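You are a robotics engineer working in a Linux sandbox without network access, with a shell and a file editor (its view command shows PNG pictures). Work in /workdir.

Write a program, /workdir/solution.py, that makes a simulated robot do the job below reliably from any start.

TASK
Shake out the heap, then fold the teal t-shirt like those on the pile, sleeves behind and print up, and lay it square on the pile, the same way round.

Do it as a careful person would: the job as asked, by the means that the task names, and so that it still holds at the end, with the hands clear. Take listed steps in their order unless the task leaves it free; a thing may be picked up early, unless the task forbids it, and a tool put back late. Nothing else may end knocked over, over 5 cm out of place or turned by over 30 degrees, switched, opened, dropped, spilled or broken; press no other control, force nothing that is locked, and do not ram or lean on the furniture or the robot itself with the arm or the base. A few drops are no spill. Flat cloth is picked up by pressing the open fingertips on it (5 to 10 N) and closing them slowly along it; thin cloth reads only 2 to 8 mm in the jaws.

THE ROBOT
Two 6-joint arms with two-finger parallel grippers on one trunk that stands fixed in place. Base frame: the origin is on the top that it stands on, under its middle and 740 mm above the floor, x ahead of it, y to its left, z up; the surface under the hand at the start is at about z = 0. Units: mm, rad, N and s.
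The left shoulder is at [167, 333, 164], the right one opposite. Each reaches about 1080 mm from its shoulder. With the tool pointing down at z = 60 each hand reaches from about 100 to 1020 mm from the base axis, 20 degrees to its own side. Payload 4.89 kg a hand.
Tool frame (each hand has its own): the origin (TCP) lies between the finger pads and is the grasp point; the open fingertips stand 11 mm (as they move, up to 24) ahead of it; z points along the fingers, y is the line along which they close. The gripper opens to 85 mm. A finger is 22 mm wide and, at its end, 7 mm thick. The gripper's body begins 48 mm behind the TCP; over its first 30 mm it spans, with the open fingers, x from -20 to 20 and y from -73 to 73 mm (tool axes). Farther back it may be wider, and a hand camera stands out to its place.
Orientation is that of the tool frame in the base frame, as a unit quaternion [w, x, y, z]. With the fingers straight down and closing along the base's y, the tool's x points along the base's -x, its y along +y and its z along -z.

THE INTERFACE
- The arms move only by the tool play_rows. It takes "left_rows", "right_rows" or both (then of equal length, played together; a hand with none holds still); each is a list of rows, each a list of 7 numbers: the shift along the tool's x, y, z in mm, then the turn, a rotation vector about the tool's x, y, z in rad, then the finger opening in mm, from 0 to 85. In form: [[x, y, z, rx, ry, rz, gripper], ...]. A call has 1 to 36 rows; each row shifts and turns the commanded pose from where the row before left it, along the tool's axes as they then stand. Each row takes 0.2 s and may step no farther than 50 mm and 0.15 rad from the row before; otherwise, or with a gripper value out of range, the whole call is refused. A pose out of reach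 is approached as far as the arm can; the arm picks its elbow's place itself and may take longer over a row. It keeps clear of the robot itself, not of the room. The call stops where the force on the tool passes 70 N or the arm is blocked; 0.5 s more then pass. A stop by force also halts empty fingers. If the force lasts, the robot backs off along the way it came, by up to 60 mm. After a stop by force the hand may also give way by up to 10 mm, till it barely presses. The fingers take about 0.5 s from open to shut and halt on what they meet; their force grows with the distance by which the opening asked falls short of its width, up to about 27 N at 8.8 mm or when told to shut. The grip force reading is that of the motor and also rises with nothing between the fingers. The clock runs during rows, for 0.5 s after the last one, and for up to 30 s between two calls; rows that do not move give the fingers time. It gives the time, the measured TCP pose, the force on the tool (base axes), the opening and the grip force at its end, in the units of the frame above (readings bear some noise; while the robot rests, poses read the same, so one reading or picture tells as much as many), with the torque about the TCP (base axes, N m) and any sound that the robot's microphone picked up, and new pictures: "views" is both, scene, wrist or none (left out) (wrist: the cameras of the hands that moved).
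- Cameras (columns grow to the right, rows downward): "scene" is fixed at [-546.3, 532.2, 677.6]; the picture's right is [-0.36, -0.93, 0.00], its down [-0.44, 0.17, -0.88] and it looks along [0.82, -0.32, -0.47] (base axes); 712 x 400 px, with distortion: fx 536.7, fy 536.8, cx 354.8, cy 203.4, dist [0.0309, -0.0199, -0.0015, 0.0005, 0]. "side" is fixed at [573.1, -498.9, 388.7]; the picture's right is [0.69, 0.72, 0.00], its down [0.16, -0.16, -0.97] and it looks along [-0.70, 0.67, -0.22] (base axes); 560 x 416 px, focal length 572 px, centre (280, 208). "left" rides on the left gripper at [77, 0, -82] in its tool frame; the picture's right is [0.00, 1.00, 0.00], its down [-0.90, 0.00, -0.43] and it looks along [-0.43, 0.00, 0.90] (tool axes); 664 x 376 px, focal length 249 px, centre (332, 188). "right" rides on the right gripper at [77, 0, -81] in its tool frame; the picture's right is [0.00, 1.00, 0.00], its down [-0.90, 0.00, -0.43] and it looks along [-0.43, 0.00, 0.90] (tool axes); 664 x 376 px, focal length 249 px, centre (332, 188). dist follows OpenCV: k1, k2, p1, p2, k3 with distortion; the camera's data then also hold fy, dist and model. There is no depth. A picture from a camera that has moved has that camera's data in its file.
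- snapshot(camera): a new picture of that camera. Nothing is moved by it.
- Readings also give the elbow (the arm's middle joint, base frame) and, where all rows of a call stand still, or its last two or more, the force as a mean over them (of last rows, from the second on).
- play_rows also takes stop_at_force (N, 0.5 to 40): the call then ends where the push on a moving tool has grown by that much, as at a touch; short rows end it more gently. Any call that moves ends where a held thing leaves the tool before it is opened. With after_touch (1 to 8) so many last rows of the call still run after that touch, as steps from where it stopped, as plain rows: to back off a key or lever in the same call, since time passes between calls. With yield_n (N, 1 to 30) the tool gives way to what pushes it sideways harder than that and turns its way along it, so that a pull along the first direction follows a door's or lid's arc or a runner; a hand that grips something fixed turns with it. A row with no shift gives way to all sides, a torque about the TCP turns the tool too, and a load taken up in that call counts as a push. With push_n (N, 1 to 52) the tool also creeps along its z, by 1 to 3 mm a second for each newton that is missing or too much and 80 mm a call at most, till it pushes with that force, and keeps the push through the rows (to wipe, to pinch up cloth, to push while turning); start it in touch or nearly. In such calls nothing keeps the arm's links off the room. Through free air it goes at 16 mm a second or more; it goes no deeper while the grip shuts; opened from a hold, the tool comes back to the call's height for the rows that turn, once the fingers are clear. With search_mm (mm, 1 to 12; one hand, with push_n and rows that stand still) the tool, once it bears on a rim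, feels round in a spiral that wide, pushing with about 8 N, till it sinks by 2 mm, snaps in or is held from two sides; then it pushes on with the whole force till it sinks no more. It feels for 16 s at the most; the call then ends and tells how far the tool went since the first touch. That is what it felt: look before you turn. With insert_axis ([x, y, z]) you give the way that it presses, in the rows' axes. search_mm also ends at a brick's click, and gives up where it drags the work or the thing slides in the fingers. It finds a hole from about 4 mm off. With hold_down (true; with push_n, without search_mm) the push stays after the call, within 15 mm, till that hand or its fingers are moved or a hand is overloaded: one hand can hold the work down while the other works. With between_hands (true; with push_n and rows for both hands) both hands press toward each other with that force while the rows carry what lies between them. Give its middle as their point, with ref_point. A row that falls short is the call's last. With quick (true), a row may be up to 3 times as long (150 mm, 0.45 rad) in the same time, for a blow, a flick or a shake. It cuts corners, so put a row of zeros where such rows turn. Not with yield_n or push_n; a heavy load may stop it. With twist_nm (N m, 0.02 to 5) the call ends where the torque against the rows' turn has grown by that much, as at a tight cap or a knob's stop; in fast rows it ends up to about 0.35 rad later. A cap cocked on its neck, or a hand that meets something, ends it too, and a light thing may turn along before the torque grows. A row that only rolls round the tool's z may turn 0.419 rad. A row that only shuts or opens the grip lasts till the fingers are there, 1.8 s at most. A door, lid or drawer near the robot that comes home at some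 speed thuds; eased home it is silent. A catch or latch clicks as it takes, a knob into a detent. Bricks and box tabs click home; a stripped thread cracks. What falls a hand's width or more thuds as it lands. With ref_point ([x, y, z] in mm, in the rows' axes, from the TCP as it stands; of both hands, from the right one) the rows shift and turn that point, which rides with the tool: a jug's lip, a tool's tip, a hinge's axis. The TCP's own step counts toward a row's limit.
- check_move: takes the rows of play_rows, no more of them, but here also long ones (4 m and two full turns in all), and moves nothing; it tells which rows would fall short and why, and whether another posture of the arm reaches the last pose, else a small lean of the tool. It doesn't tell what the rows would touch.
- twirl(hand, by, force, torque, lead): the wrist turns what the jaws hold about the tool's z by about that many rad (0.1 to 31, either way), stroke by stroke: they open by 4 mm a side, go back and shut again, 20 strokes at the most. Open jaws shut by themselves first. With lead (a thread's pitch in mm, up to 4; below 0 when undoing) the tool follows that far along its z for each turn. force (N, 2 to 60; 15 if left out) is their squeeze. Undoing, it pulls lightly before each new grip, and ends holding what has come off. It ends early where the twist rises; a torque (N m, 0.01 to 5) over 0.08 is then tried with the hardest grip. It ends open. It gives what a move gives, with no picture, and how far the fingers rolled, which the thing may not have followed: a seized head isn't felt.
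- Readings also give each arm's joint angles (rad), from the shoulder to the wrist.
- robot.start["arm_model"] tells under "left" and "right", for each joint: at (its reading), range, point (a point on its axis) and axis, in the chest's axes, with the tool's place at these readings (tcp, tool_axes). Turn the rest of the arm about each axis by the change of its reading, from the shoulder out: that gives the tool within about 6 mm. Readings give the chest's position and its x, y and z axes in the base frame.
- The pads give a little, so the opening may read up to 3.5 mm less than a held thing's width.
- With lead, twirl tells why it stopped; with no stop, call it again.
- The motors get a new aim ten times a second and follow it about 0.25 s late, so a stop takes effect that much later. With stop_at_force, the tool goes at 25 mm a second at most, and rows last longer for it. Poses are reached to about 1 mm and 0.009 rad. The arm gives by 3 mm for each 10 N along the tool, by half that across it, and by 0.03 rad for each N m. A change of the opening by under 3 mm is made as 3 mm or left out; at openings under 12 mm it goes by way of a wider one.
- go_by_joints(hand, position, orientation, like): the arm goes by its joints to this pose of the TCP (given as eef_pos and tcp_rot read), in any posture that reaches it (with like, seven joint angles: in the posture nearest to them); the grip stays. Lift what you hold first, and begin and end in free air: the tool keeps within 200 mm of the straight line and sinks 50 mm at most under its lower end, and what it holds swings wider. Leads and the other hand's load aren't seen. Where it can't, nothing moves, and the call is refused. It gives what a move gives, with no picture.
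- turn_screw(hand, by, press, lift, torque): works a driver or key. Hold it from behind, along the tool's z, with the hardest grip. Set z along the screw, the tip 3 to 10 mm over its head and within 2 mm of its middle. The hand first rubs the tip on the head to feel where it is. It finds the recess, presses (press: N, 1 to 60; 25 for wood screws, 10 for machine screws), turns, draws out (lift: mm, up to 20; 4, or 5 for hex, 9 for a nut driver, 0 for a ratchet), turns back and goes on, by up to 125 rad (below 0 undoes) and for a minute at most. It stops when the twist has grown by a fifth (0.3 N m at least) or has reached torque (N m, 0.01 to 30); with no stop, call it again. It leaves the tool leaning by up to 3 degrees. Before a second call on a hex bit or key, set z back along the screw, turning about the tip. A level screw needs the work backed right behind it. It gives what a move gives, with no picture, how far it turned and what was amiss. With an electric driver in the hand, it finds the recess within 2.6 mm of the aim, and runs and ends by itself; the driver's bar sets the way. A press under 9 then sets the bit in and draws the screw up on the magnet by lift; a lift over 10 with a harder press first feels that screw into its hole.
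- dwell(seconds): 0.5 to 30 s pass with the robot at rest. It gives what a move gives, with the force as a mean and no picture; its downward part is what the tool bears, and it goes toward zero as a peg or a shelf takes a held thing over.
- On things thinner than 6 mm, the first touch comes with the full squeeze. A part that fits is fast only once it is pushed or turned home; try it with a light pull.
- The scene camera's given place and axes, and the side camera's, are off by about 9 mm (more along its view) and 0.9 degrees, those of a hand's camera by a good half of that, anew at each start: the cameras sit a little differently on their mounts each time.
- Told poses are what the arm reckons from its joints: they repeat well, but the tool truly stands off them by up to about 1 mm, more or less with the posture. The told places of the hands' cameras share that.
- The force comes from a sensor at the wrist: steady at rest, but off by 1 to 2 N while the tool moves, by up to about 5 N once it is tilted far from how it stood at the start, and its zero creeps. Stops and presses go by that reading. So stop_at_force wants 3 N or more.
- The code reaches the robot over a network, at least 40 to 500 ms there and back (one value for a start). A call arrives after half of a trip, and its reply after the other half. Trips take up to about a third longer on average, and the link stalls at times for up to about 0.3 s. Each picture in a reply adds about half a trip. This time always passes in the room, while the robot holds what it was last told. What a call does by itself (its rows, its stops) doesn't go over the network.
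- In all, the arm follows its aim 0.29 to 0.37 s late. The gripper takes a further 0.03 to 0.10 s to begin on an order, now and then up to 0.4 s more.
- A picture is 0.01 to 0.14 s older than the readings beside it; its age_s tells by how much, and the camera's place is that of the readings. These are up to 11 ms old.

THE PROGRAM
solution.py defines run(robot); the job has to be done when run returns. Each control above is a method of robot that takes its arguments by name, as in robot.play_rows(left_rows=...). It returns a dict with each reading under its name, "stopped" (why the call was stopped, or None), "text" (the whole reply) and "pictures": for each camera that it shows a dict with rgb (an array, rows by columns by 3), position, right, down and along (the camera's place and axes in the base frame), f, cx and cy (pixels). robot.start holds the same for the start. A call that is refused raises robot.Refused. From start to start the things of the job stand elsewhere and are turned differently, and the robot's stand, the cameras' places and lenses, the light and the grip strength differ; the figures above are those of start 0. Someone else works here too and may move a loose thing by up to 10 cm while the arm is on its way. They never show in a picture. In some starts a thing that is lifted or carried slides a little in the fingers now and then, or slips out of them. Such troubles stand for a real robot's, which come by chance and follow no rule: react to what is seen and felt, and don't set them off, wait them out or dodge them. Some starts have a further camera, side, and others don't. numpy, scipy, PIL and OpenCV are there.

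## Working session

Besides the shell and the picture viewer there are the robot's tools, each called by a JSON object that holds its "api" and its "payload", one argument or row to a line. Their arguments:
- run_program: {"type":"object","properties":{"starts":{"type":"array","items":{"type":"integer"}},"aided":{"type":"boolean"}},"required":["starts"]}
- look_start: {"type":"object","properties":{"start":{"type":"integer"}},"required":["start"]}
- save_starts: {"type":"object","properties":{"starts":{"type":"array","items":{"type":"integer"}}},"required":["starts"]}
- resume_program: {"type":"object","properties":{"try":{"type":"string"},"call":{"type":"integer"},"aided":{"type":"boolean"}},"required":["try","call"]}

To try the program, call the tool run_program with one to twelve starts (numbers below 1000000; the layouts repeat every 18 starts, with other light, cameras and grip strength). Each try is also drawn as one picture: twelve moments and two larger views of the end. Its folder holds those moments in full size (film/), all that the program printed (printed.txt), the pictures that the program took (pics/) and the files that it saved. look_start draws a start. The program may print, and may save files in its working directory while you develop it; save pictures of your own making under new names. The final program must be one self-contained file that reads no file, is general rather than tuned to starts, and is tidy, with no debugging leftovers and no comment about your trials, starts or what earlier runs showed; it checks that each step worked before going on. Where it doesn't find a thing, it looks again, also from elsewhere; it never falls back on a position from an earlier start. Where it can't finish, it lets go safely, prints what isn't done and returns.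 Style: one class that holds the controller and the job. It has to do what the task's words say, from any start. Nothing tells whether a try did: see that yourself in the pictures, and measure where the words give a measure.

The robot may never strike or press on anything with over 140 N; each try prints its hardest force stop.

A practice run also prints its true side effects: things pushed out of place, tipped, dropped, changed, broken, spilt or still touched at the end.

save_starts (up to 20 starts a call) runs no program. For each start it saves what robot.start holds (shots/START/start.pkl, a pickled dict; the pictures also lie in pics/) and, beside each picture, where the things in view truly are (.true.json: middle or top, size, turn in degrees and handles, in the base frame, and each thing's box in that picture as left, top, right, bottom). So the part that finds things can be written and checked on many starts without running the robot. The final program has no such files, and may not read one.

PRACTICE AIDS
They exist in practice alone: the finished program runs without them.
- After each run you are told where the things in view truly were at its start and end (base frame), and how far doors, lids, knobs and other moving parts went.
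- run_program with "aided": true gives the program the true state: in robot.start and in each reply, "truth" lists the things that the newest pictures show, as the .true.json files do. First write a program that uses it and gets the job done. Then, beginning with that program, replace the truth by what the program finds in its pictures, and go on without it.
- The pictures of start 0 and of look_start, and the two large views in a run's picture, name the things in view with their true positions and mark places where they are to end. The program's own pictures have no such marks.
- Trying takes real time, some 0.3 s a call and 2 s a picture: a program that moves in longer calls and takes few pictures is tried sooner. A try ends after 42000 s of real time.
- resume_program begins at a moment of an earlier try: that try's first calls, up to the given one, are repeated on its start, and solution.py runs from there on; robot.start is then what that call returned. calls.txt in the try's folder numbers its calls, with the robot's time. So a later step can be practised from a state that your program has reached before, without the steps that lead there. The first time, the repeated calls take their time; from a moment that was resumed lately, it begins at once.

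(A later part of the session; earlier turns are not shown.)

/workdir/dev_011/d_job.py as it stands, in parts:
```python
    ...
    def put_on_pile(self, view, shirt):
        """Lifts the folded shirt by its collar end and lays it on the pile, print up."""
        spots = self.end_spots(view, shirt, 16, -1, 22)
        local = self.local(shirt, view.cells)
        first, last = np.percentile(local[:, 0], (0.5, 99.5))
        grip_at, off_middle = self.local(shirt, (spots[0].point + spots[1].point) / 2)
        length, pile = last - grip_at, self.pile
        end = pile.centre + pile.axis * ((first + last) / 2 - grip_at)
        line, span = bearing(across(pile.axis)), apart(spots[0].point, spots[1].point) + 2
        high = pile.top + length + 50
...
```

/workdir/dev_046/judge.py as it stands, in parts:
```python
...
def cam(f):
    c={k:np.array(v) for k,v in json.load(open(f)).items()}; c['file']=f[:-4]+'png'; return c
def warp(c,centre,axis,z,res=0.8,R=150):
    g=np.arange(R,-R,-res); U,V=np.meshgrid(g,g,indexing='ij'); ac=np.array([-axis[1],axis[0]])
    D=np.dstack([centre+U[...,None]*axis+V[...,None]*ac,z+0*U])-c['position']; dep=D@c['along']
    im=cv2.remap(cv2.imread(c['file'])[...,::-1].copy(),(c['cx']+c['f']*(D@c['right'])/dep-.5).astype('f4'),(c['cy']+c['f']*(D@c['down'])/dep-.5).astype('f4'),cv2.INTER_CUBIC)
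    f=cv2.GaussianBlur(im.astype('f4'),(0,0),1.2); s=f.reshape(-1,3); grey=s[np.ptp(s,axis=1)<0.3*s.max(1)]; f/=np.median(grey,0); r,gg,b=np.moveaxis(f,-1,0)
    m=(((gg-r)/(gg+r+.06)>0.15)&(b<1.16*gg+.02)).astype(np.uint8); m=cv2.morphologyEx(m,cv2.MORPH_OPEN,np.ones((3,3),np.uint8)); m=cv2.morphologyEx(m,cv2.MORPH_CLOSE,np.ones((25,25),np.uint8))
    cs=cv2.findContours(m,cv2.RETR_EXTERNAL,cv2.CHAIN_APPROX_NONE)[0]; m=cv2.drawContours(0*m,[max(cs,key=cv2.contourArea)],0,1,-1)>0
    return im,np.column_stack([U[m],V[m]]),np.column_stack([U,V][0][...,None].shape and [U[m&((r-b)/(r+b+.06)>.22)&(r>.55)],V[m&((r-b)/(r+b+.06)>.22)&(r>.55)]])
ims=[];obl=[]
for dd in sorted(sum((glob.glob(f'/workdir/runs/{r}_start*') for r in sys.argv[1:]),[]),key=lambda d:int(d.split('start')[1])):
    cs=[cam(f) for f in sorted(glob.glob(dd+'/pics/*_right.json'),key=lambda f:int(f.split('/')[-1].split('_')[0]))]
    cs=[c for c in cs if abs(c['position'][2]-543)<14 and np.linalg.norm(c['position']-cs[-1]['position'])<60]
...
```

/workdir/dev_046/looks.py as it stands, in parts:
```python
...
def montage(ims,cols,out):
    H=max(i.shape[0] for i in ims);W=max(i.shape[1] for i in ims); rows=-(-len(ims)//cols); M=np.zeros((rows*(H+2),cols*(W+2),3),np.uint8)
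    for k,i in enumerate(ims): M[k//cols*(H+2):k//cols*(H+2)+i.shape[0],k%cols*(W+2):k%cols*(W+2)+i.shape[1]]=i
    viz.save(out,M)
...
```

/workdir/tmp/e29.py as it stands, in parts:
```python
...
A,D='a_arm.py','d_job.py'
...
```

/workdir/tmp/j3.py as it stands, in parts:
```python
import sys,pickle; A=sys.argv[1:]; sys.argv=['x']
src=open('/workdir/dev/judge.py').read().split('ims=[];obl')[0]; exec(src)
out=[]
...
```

View /workdir/tmp/m.png

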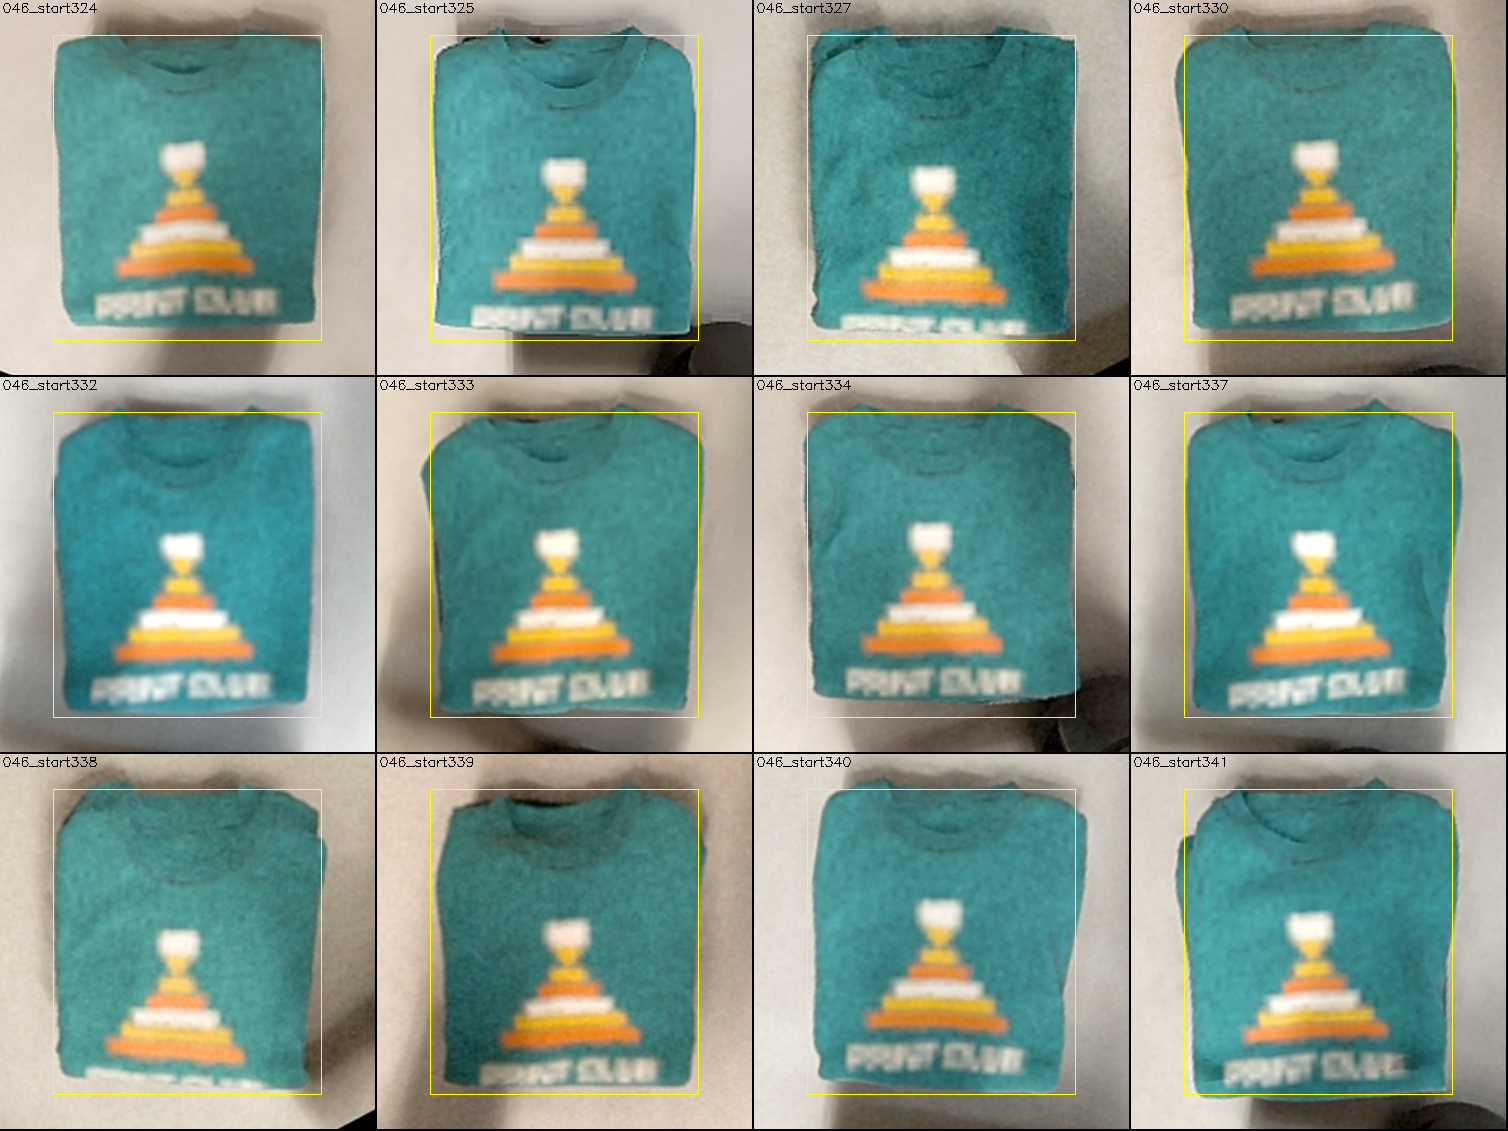

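View /workdir/tmp/m2.png

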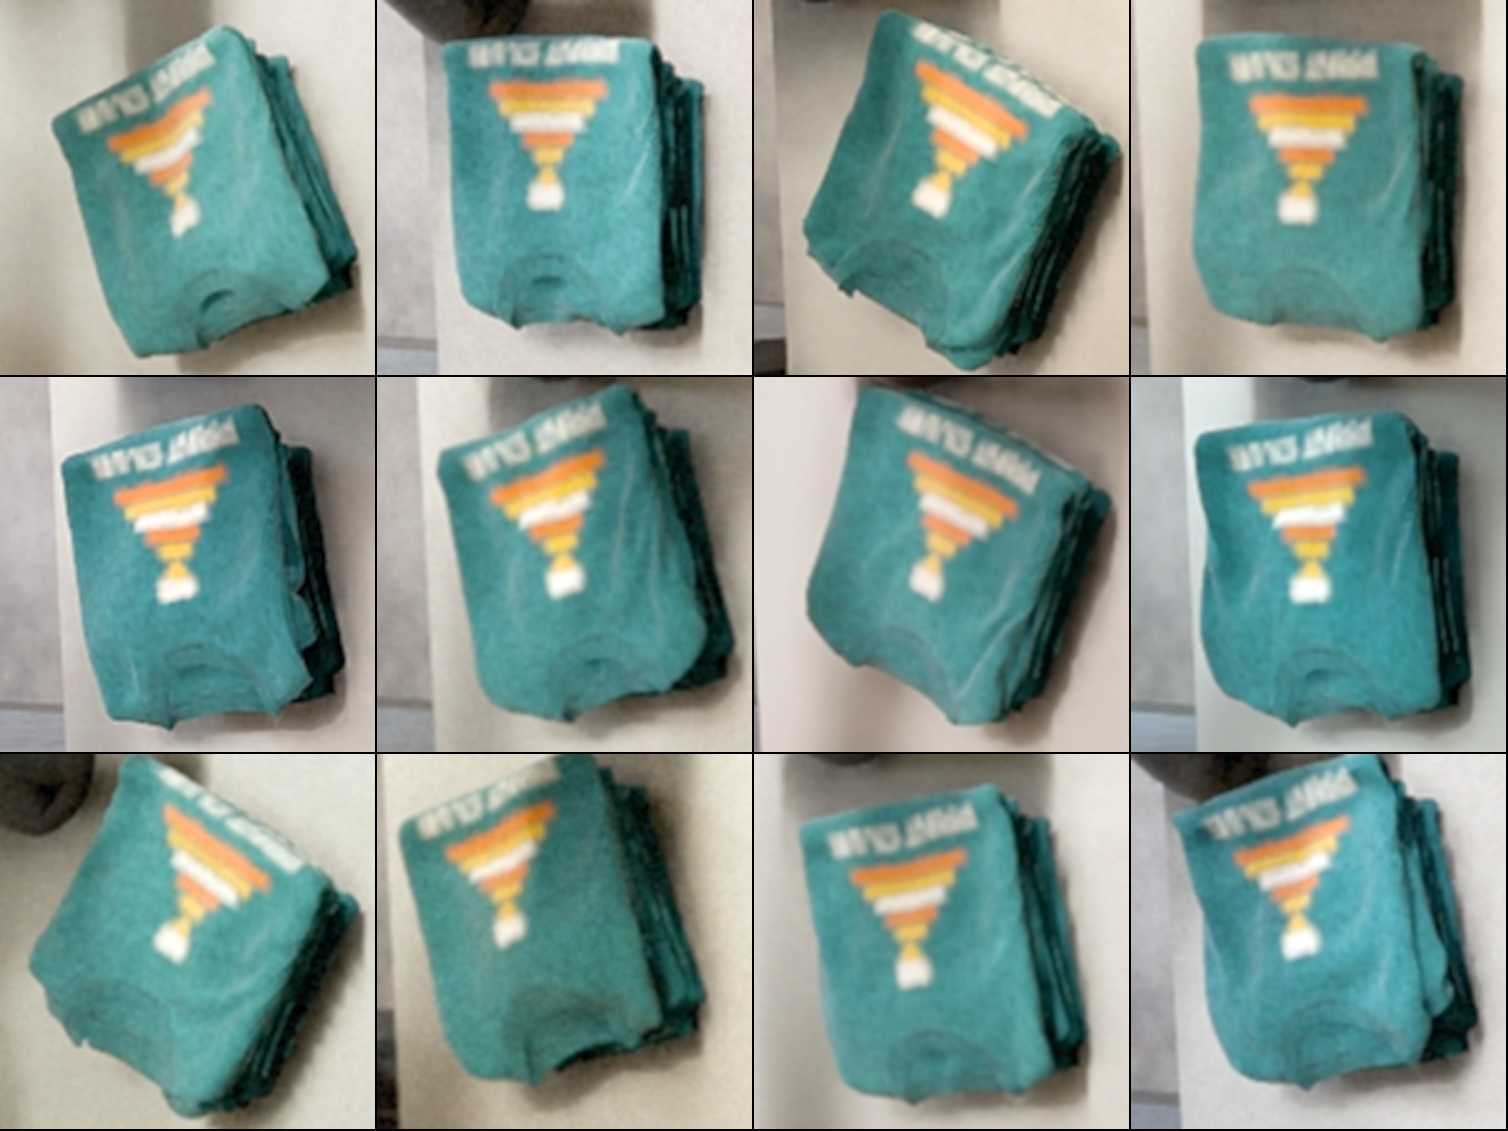

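View /workdir/runs/046_start339/film.png

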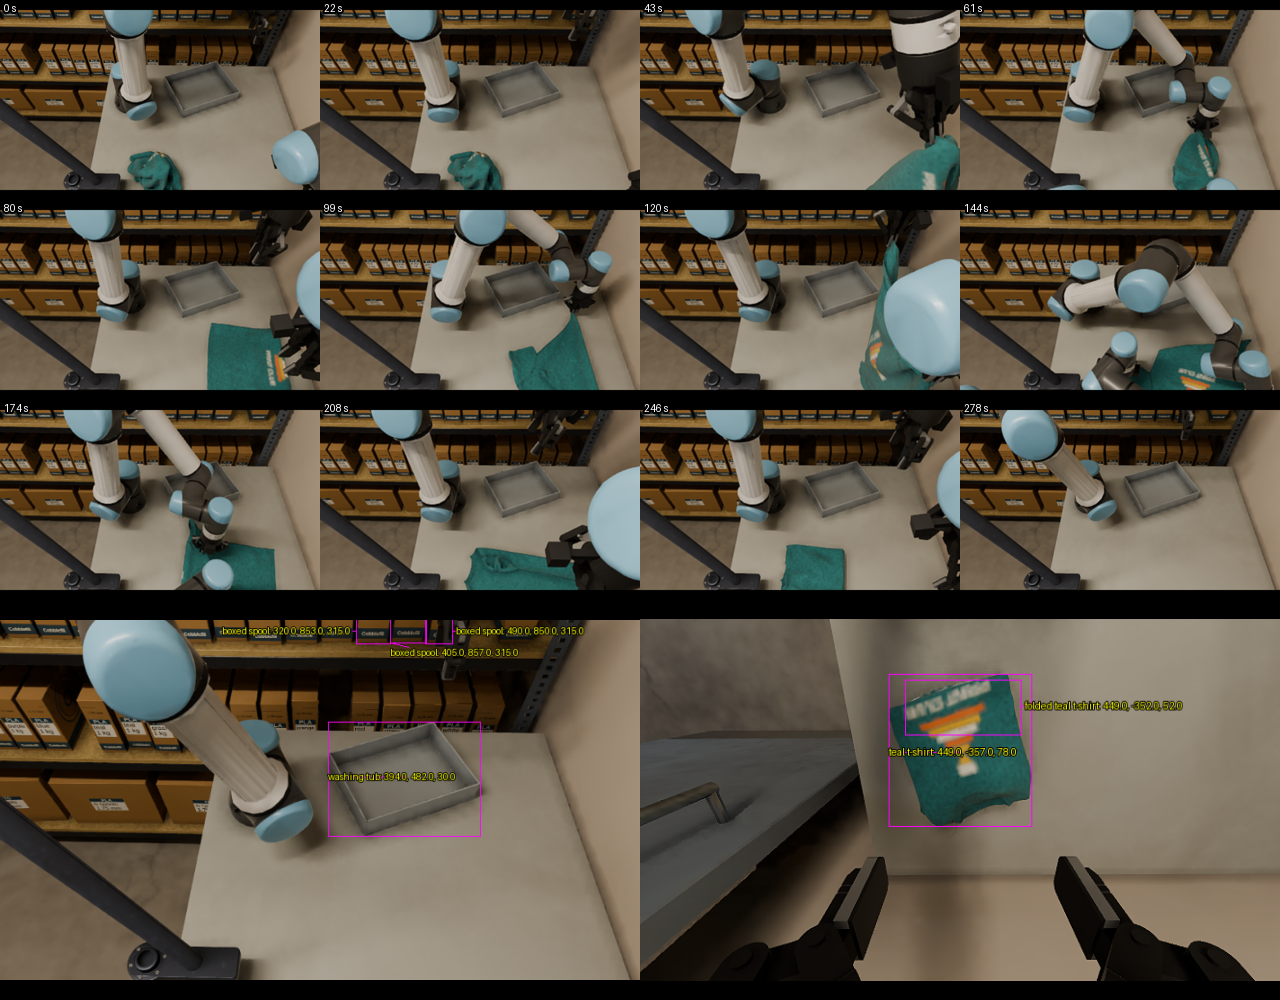

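View /workdir/runs/046_start327/film.png

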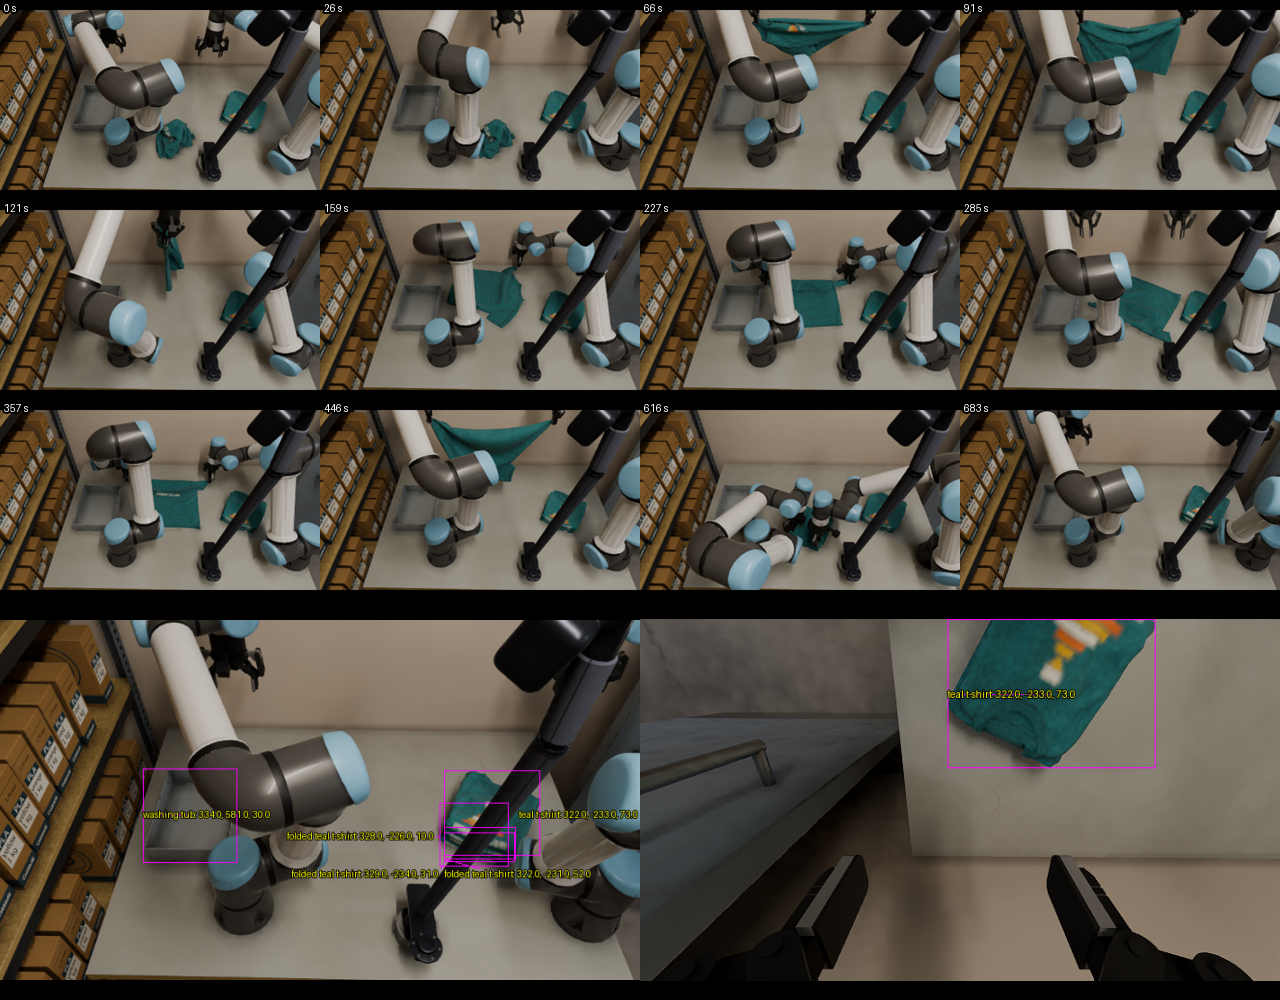

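```bash
cd /workdir && ls runs/046_start339/film runs/046_start339/pics | tail -60; head -5 runs/046_start327/calls.txt; grep -il "slip\|left the\|leaves\|thud" runs/046_*/calls.txt; for d in runs/046_*; do echo $d $(ls $d/pics/*_right.png | wc -l); done
```

```text
039_left.json
039_left.png
039_right.json
039_right.png
057_left.json
057_left.png
057_right.json
057_right.png
077_left.json
077_left.png
077_right.json
077_right.png
094_left.json
094_left.png
094_right.json
094_right.png
114_left.json
114_left.png
114_right.json
114_right.png
125_left.json
125_left.png
125_right.json
125_right.png
128_left.json
128_left.png
128_right.json
128_right.png
139_left.json
139_left.png
139_right.json
139_right.png
141_left.json
141_left.png
141_right.json
141_right.png
153_left.json
153_left.png
153_right.json
153_right.png
155_left.json
155_left.png
155_right.json
155_right.png
166_left.json
166_left.png
166_right.json
166_right.png
169_left.json
169_left.png
169_right.json
169_right.png
171_left.json
171_left.png
171_right.json
171_right.png
187_left.json
187_left.png
187_right.json
187_right.png
1 0.1 s check_move
2 2.0 s play_rows
3 2.3 s check_move
4 4.6 s play_rows
5 4.9 s check_move
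runs/046_start324 24
runs/046_start325 28
runs/046_start327 48
runs/046_start330 30
runs/046_start332 24
runs/046_start333 25
runs/046_start334 31
runs/046_start337 27
runs/046_start338 28
runs/046_start339 26
runs/046_start340 29
runs/046_start341 29
```

```bash
cd /workdir && cat > tmp/z339.py <<'E'
import sys,glob,json,numpy as np,cv2
src=open('/workdir/dev/judge.py').read().split('ims=[];obl=[]')[0]; exec(src)
out=[]
for s in (339,338):
    dd=f'/workdir/runs/046_start{s}'
    cs=[cam(f) for f in sorted(glob.glob(dd+'/pics/*_right.json'),key=lambda f:int(f.split('/')[-1].split('_')[0]))]
    cs=[c for c in cs if abs(c['position'][2]-543)<14 and np.linalg.norm(c['position']-cs[-1]['position'])<60]
    centre,axis=cs[-1]['position'][:2]-[75,0],np.array([1.,0])
    for R in (200,150):
        _,p,w0=warp(cs[0],centre,axis,54,R=R); (cu,cv_),_,a=cv2.minAreaRect(p.astype('f4')); a=np.radians((a+45)%90-45); ac=np.array([-axis[1],axis[0]])
        centre,axis=centre+cu*axis+cv_*ac,np.cos(a)*axis+np.sin(a)*ac
    for c,z in ((cs[0],54),(cs[-1],74)):
        im,p,w=warp(c,centre,axis,z)
        print(s,z,'print',w.mean(0).round(),'fold end',[int(p[abs(p[:,1]-v)<3,0].min()) for v in range(-84,85,12)],'collar end',[int(p[abs(p[:,1]-v)<3,0].max()) for v in range(-84,85,12)])
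        im=(255*(im/np.percentile(im,97)*0.95).clip(0,1)**0.6).astype(np.uint8)
        m=np.zeros(im.shape[:2],np.uint8); ij=np.round((150-p)/.8).astype(int); m[ij[:,0],ij[:,1]]=1
        im=cv2.resize(im,(562,562),interpolation=cv2.INTER_CUBIC); m=cv2.resize(m,(562,562))
        cv2.drawContours(im,cv2.findContours(m,cv2.RETR_EXTERNAL,cv2.CHAIN_APPROX_NONE)[0],-1,(255,0,0),1); cv2.putText(im,f'{s} '+('pile before' if z==54 else 'end'),(4,16),0,0.6,(0,0,0),1); out.append(im)
    c=cam(cs[-1]['file'].replace('right.png','left.json')); D=np.array([*centre,60])-c['position']; x,y=(int(c[k]+c['f']*(D@c[n])/(D@c['along'])) for k,n in (('cx','right'),('cy','down')))
    o=cv2.resize(cv2.getRectSubPix(cv2.imread(c['file'])[...,::-1].copy(),(165,165),(x,y)),(562,562),interpolation=cv2.INTER_CUBIC); out.append((255*(o/np.percentile(o,97)*0.95).clip(0,1)**0.6).astype(np.uint8))
looks.montage(out,3,'/workdir/tmp/m3.png')
E
python3 tmp/z339.py
```

```text
339 54 print [-74.   7.] fold end [-112, -114, -114, -114, -116, -116, -114, -114, -112, -112, -110, -110, -109, -108, -107] collar end [107, 109, 109, 115, 114, 111, 111, 113, 113, 115, 116, 115, 115, 114, 112]
339 74 print [-57.  -3.] fold end [-114, -113, -93, -93, -100, -93, -112, -113, -96, -96, -98, -97, -97, -114, -114] collar end [115, 117, 122, 125, 118, 115, 110, 110, 109, 110, 113, 116, 112, 109, 106]
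338 54 print [-75.   9.] fold end [-113, -114, -114, -114, -115, -115, -114, -111, -111, -110, -109, -107, -106, -105, -104] collar end [103, 106, 108, 113, 113, 110, 110, 111, 113, 115, 115, 115, 115, 115, 113]
338 74 print [-69.   9.] fold end [-116, -116, -115, -110, -110, -112, -107, -107, -108, -105, -105, -103, -101, -101, -106] collar end [117, 120, 121, 125, 121, 118, 117, 117, 117, 117, 117, 126, 127, 125, 118]
```

View /workdir/tmp/m3.png

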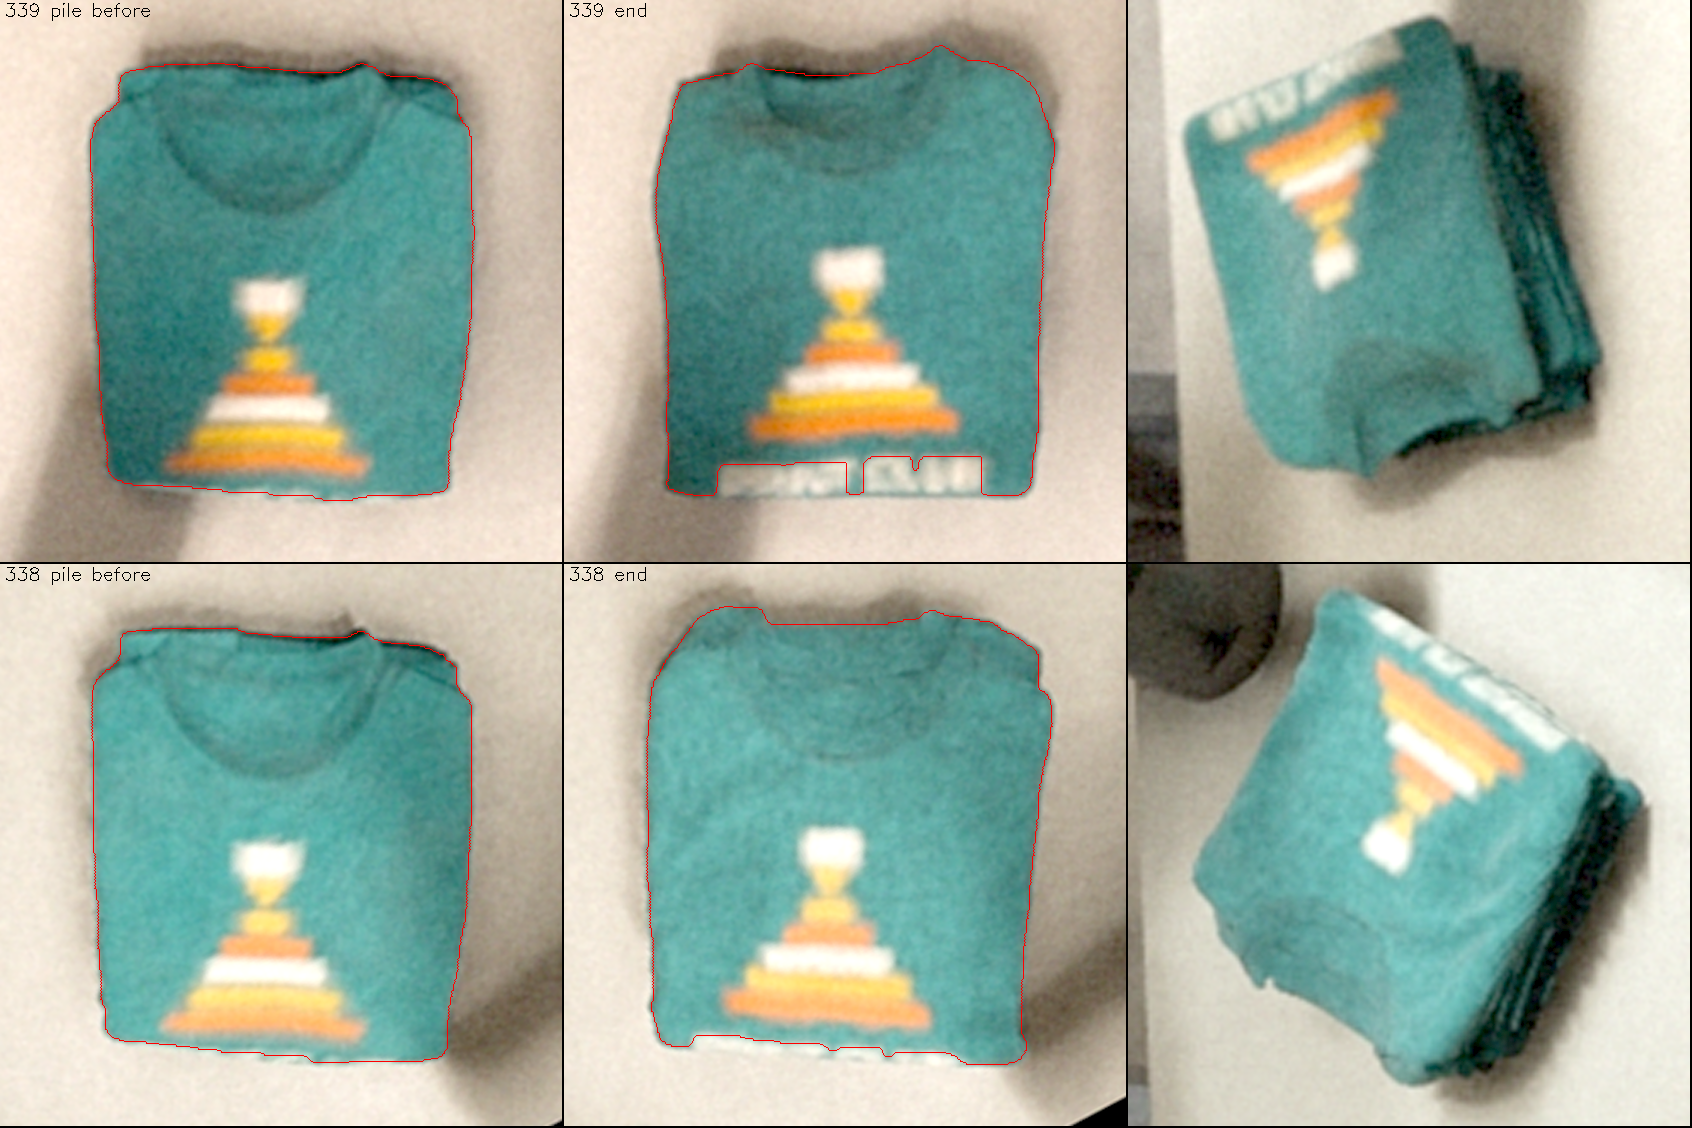

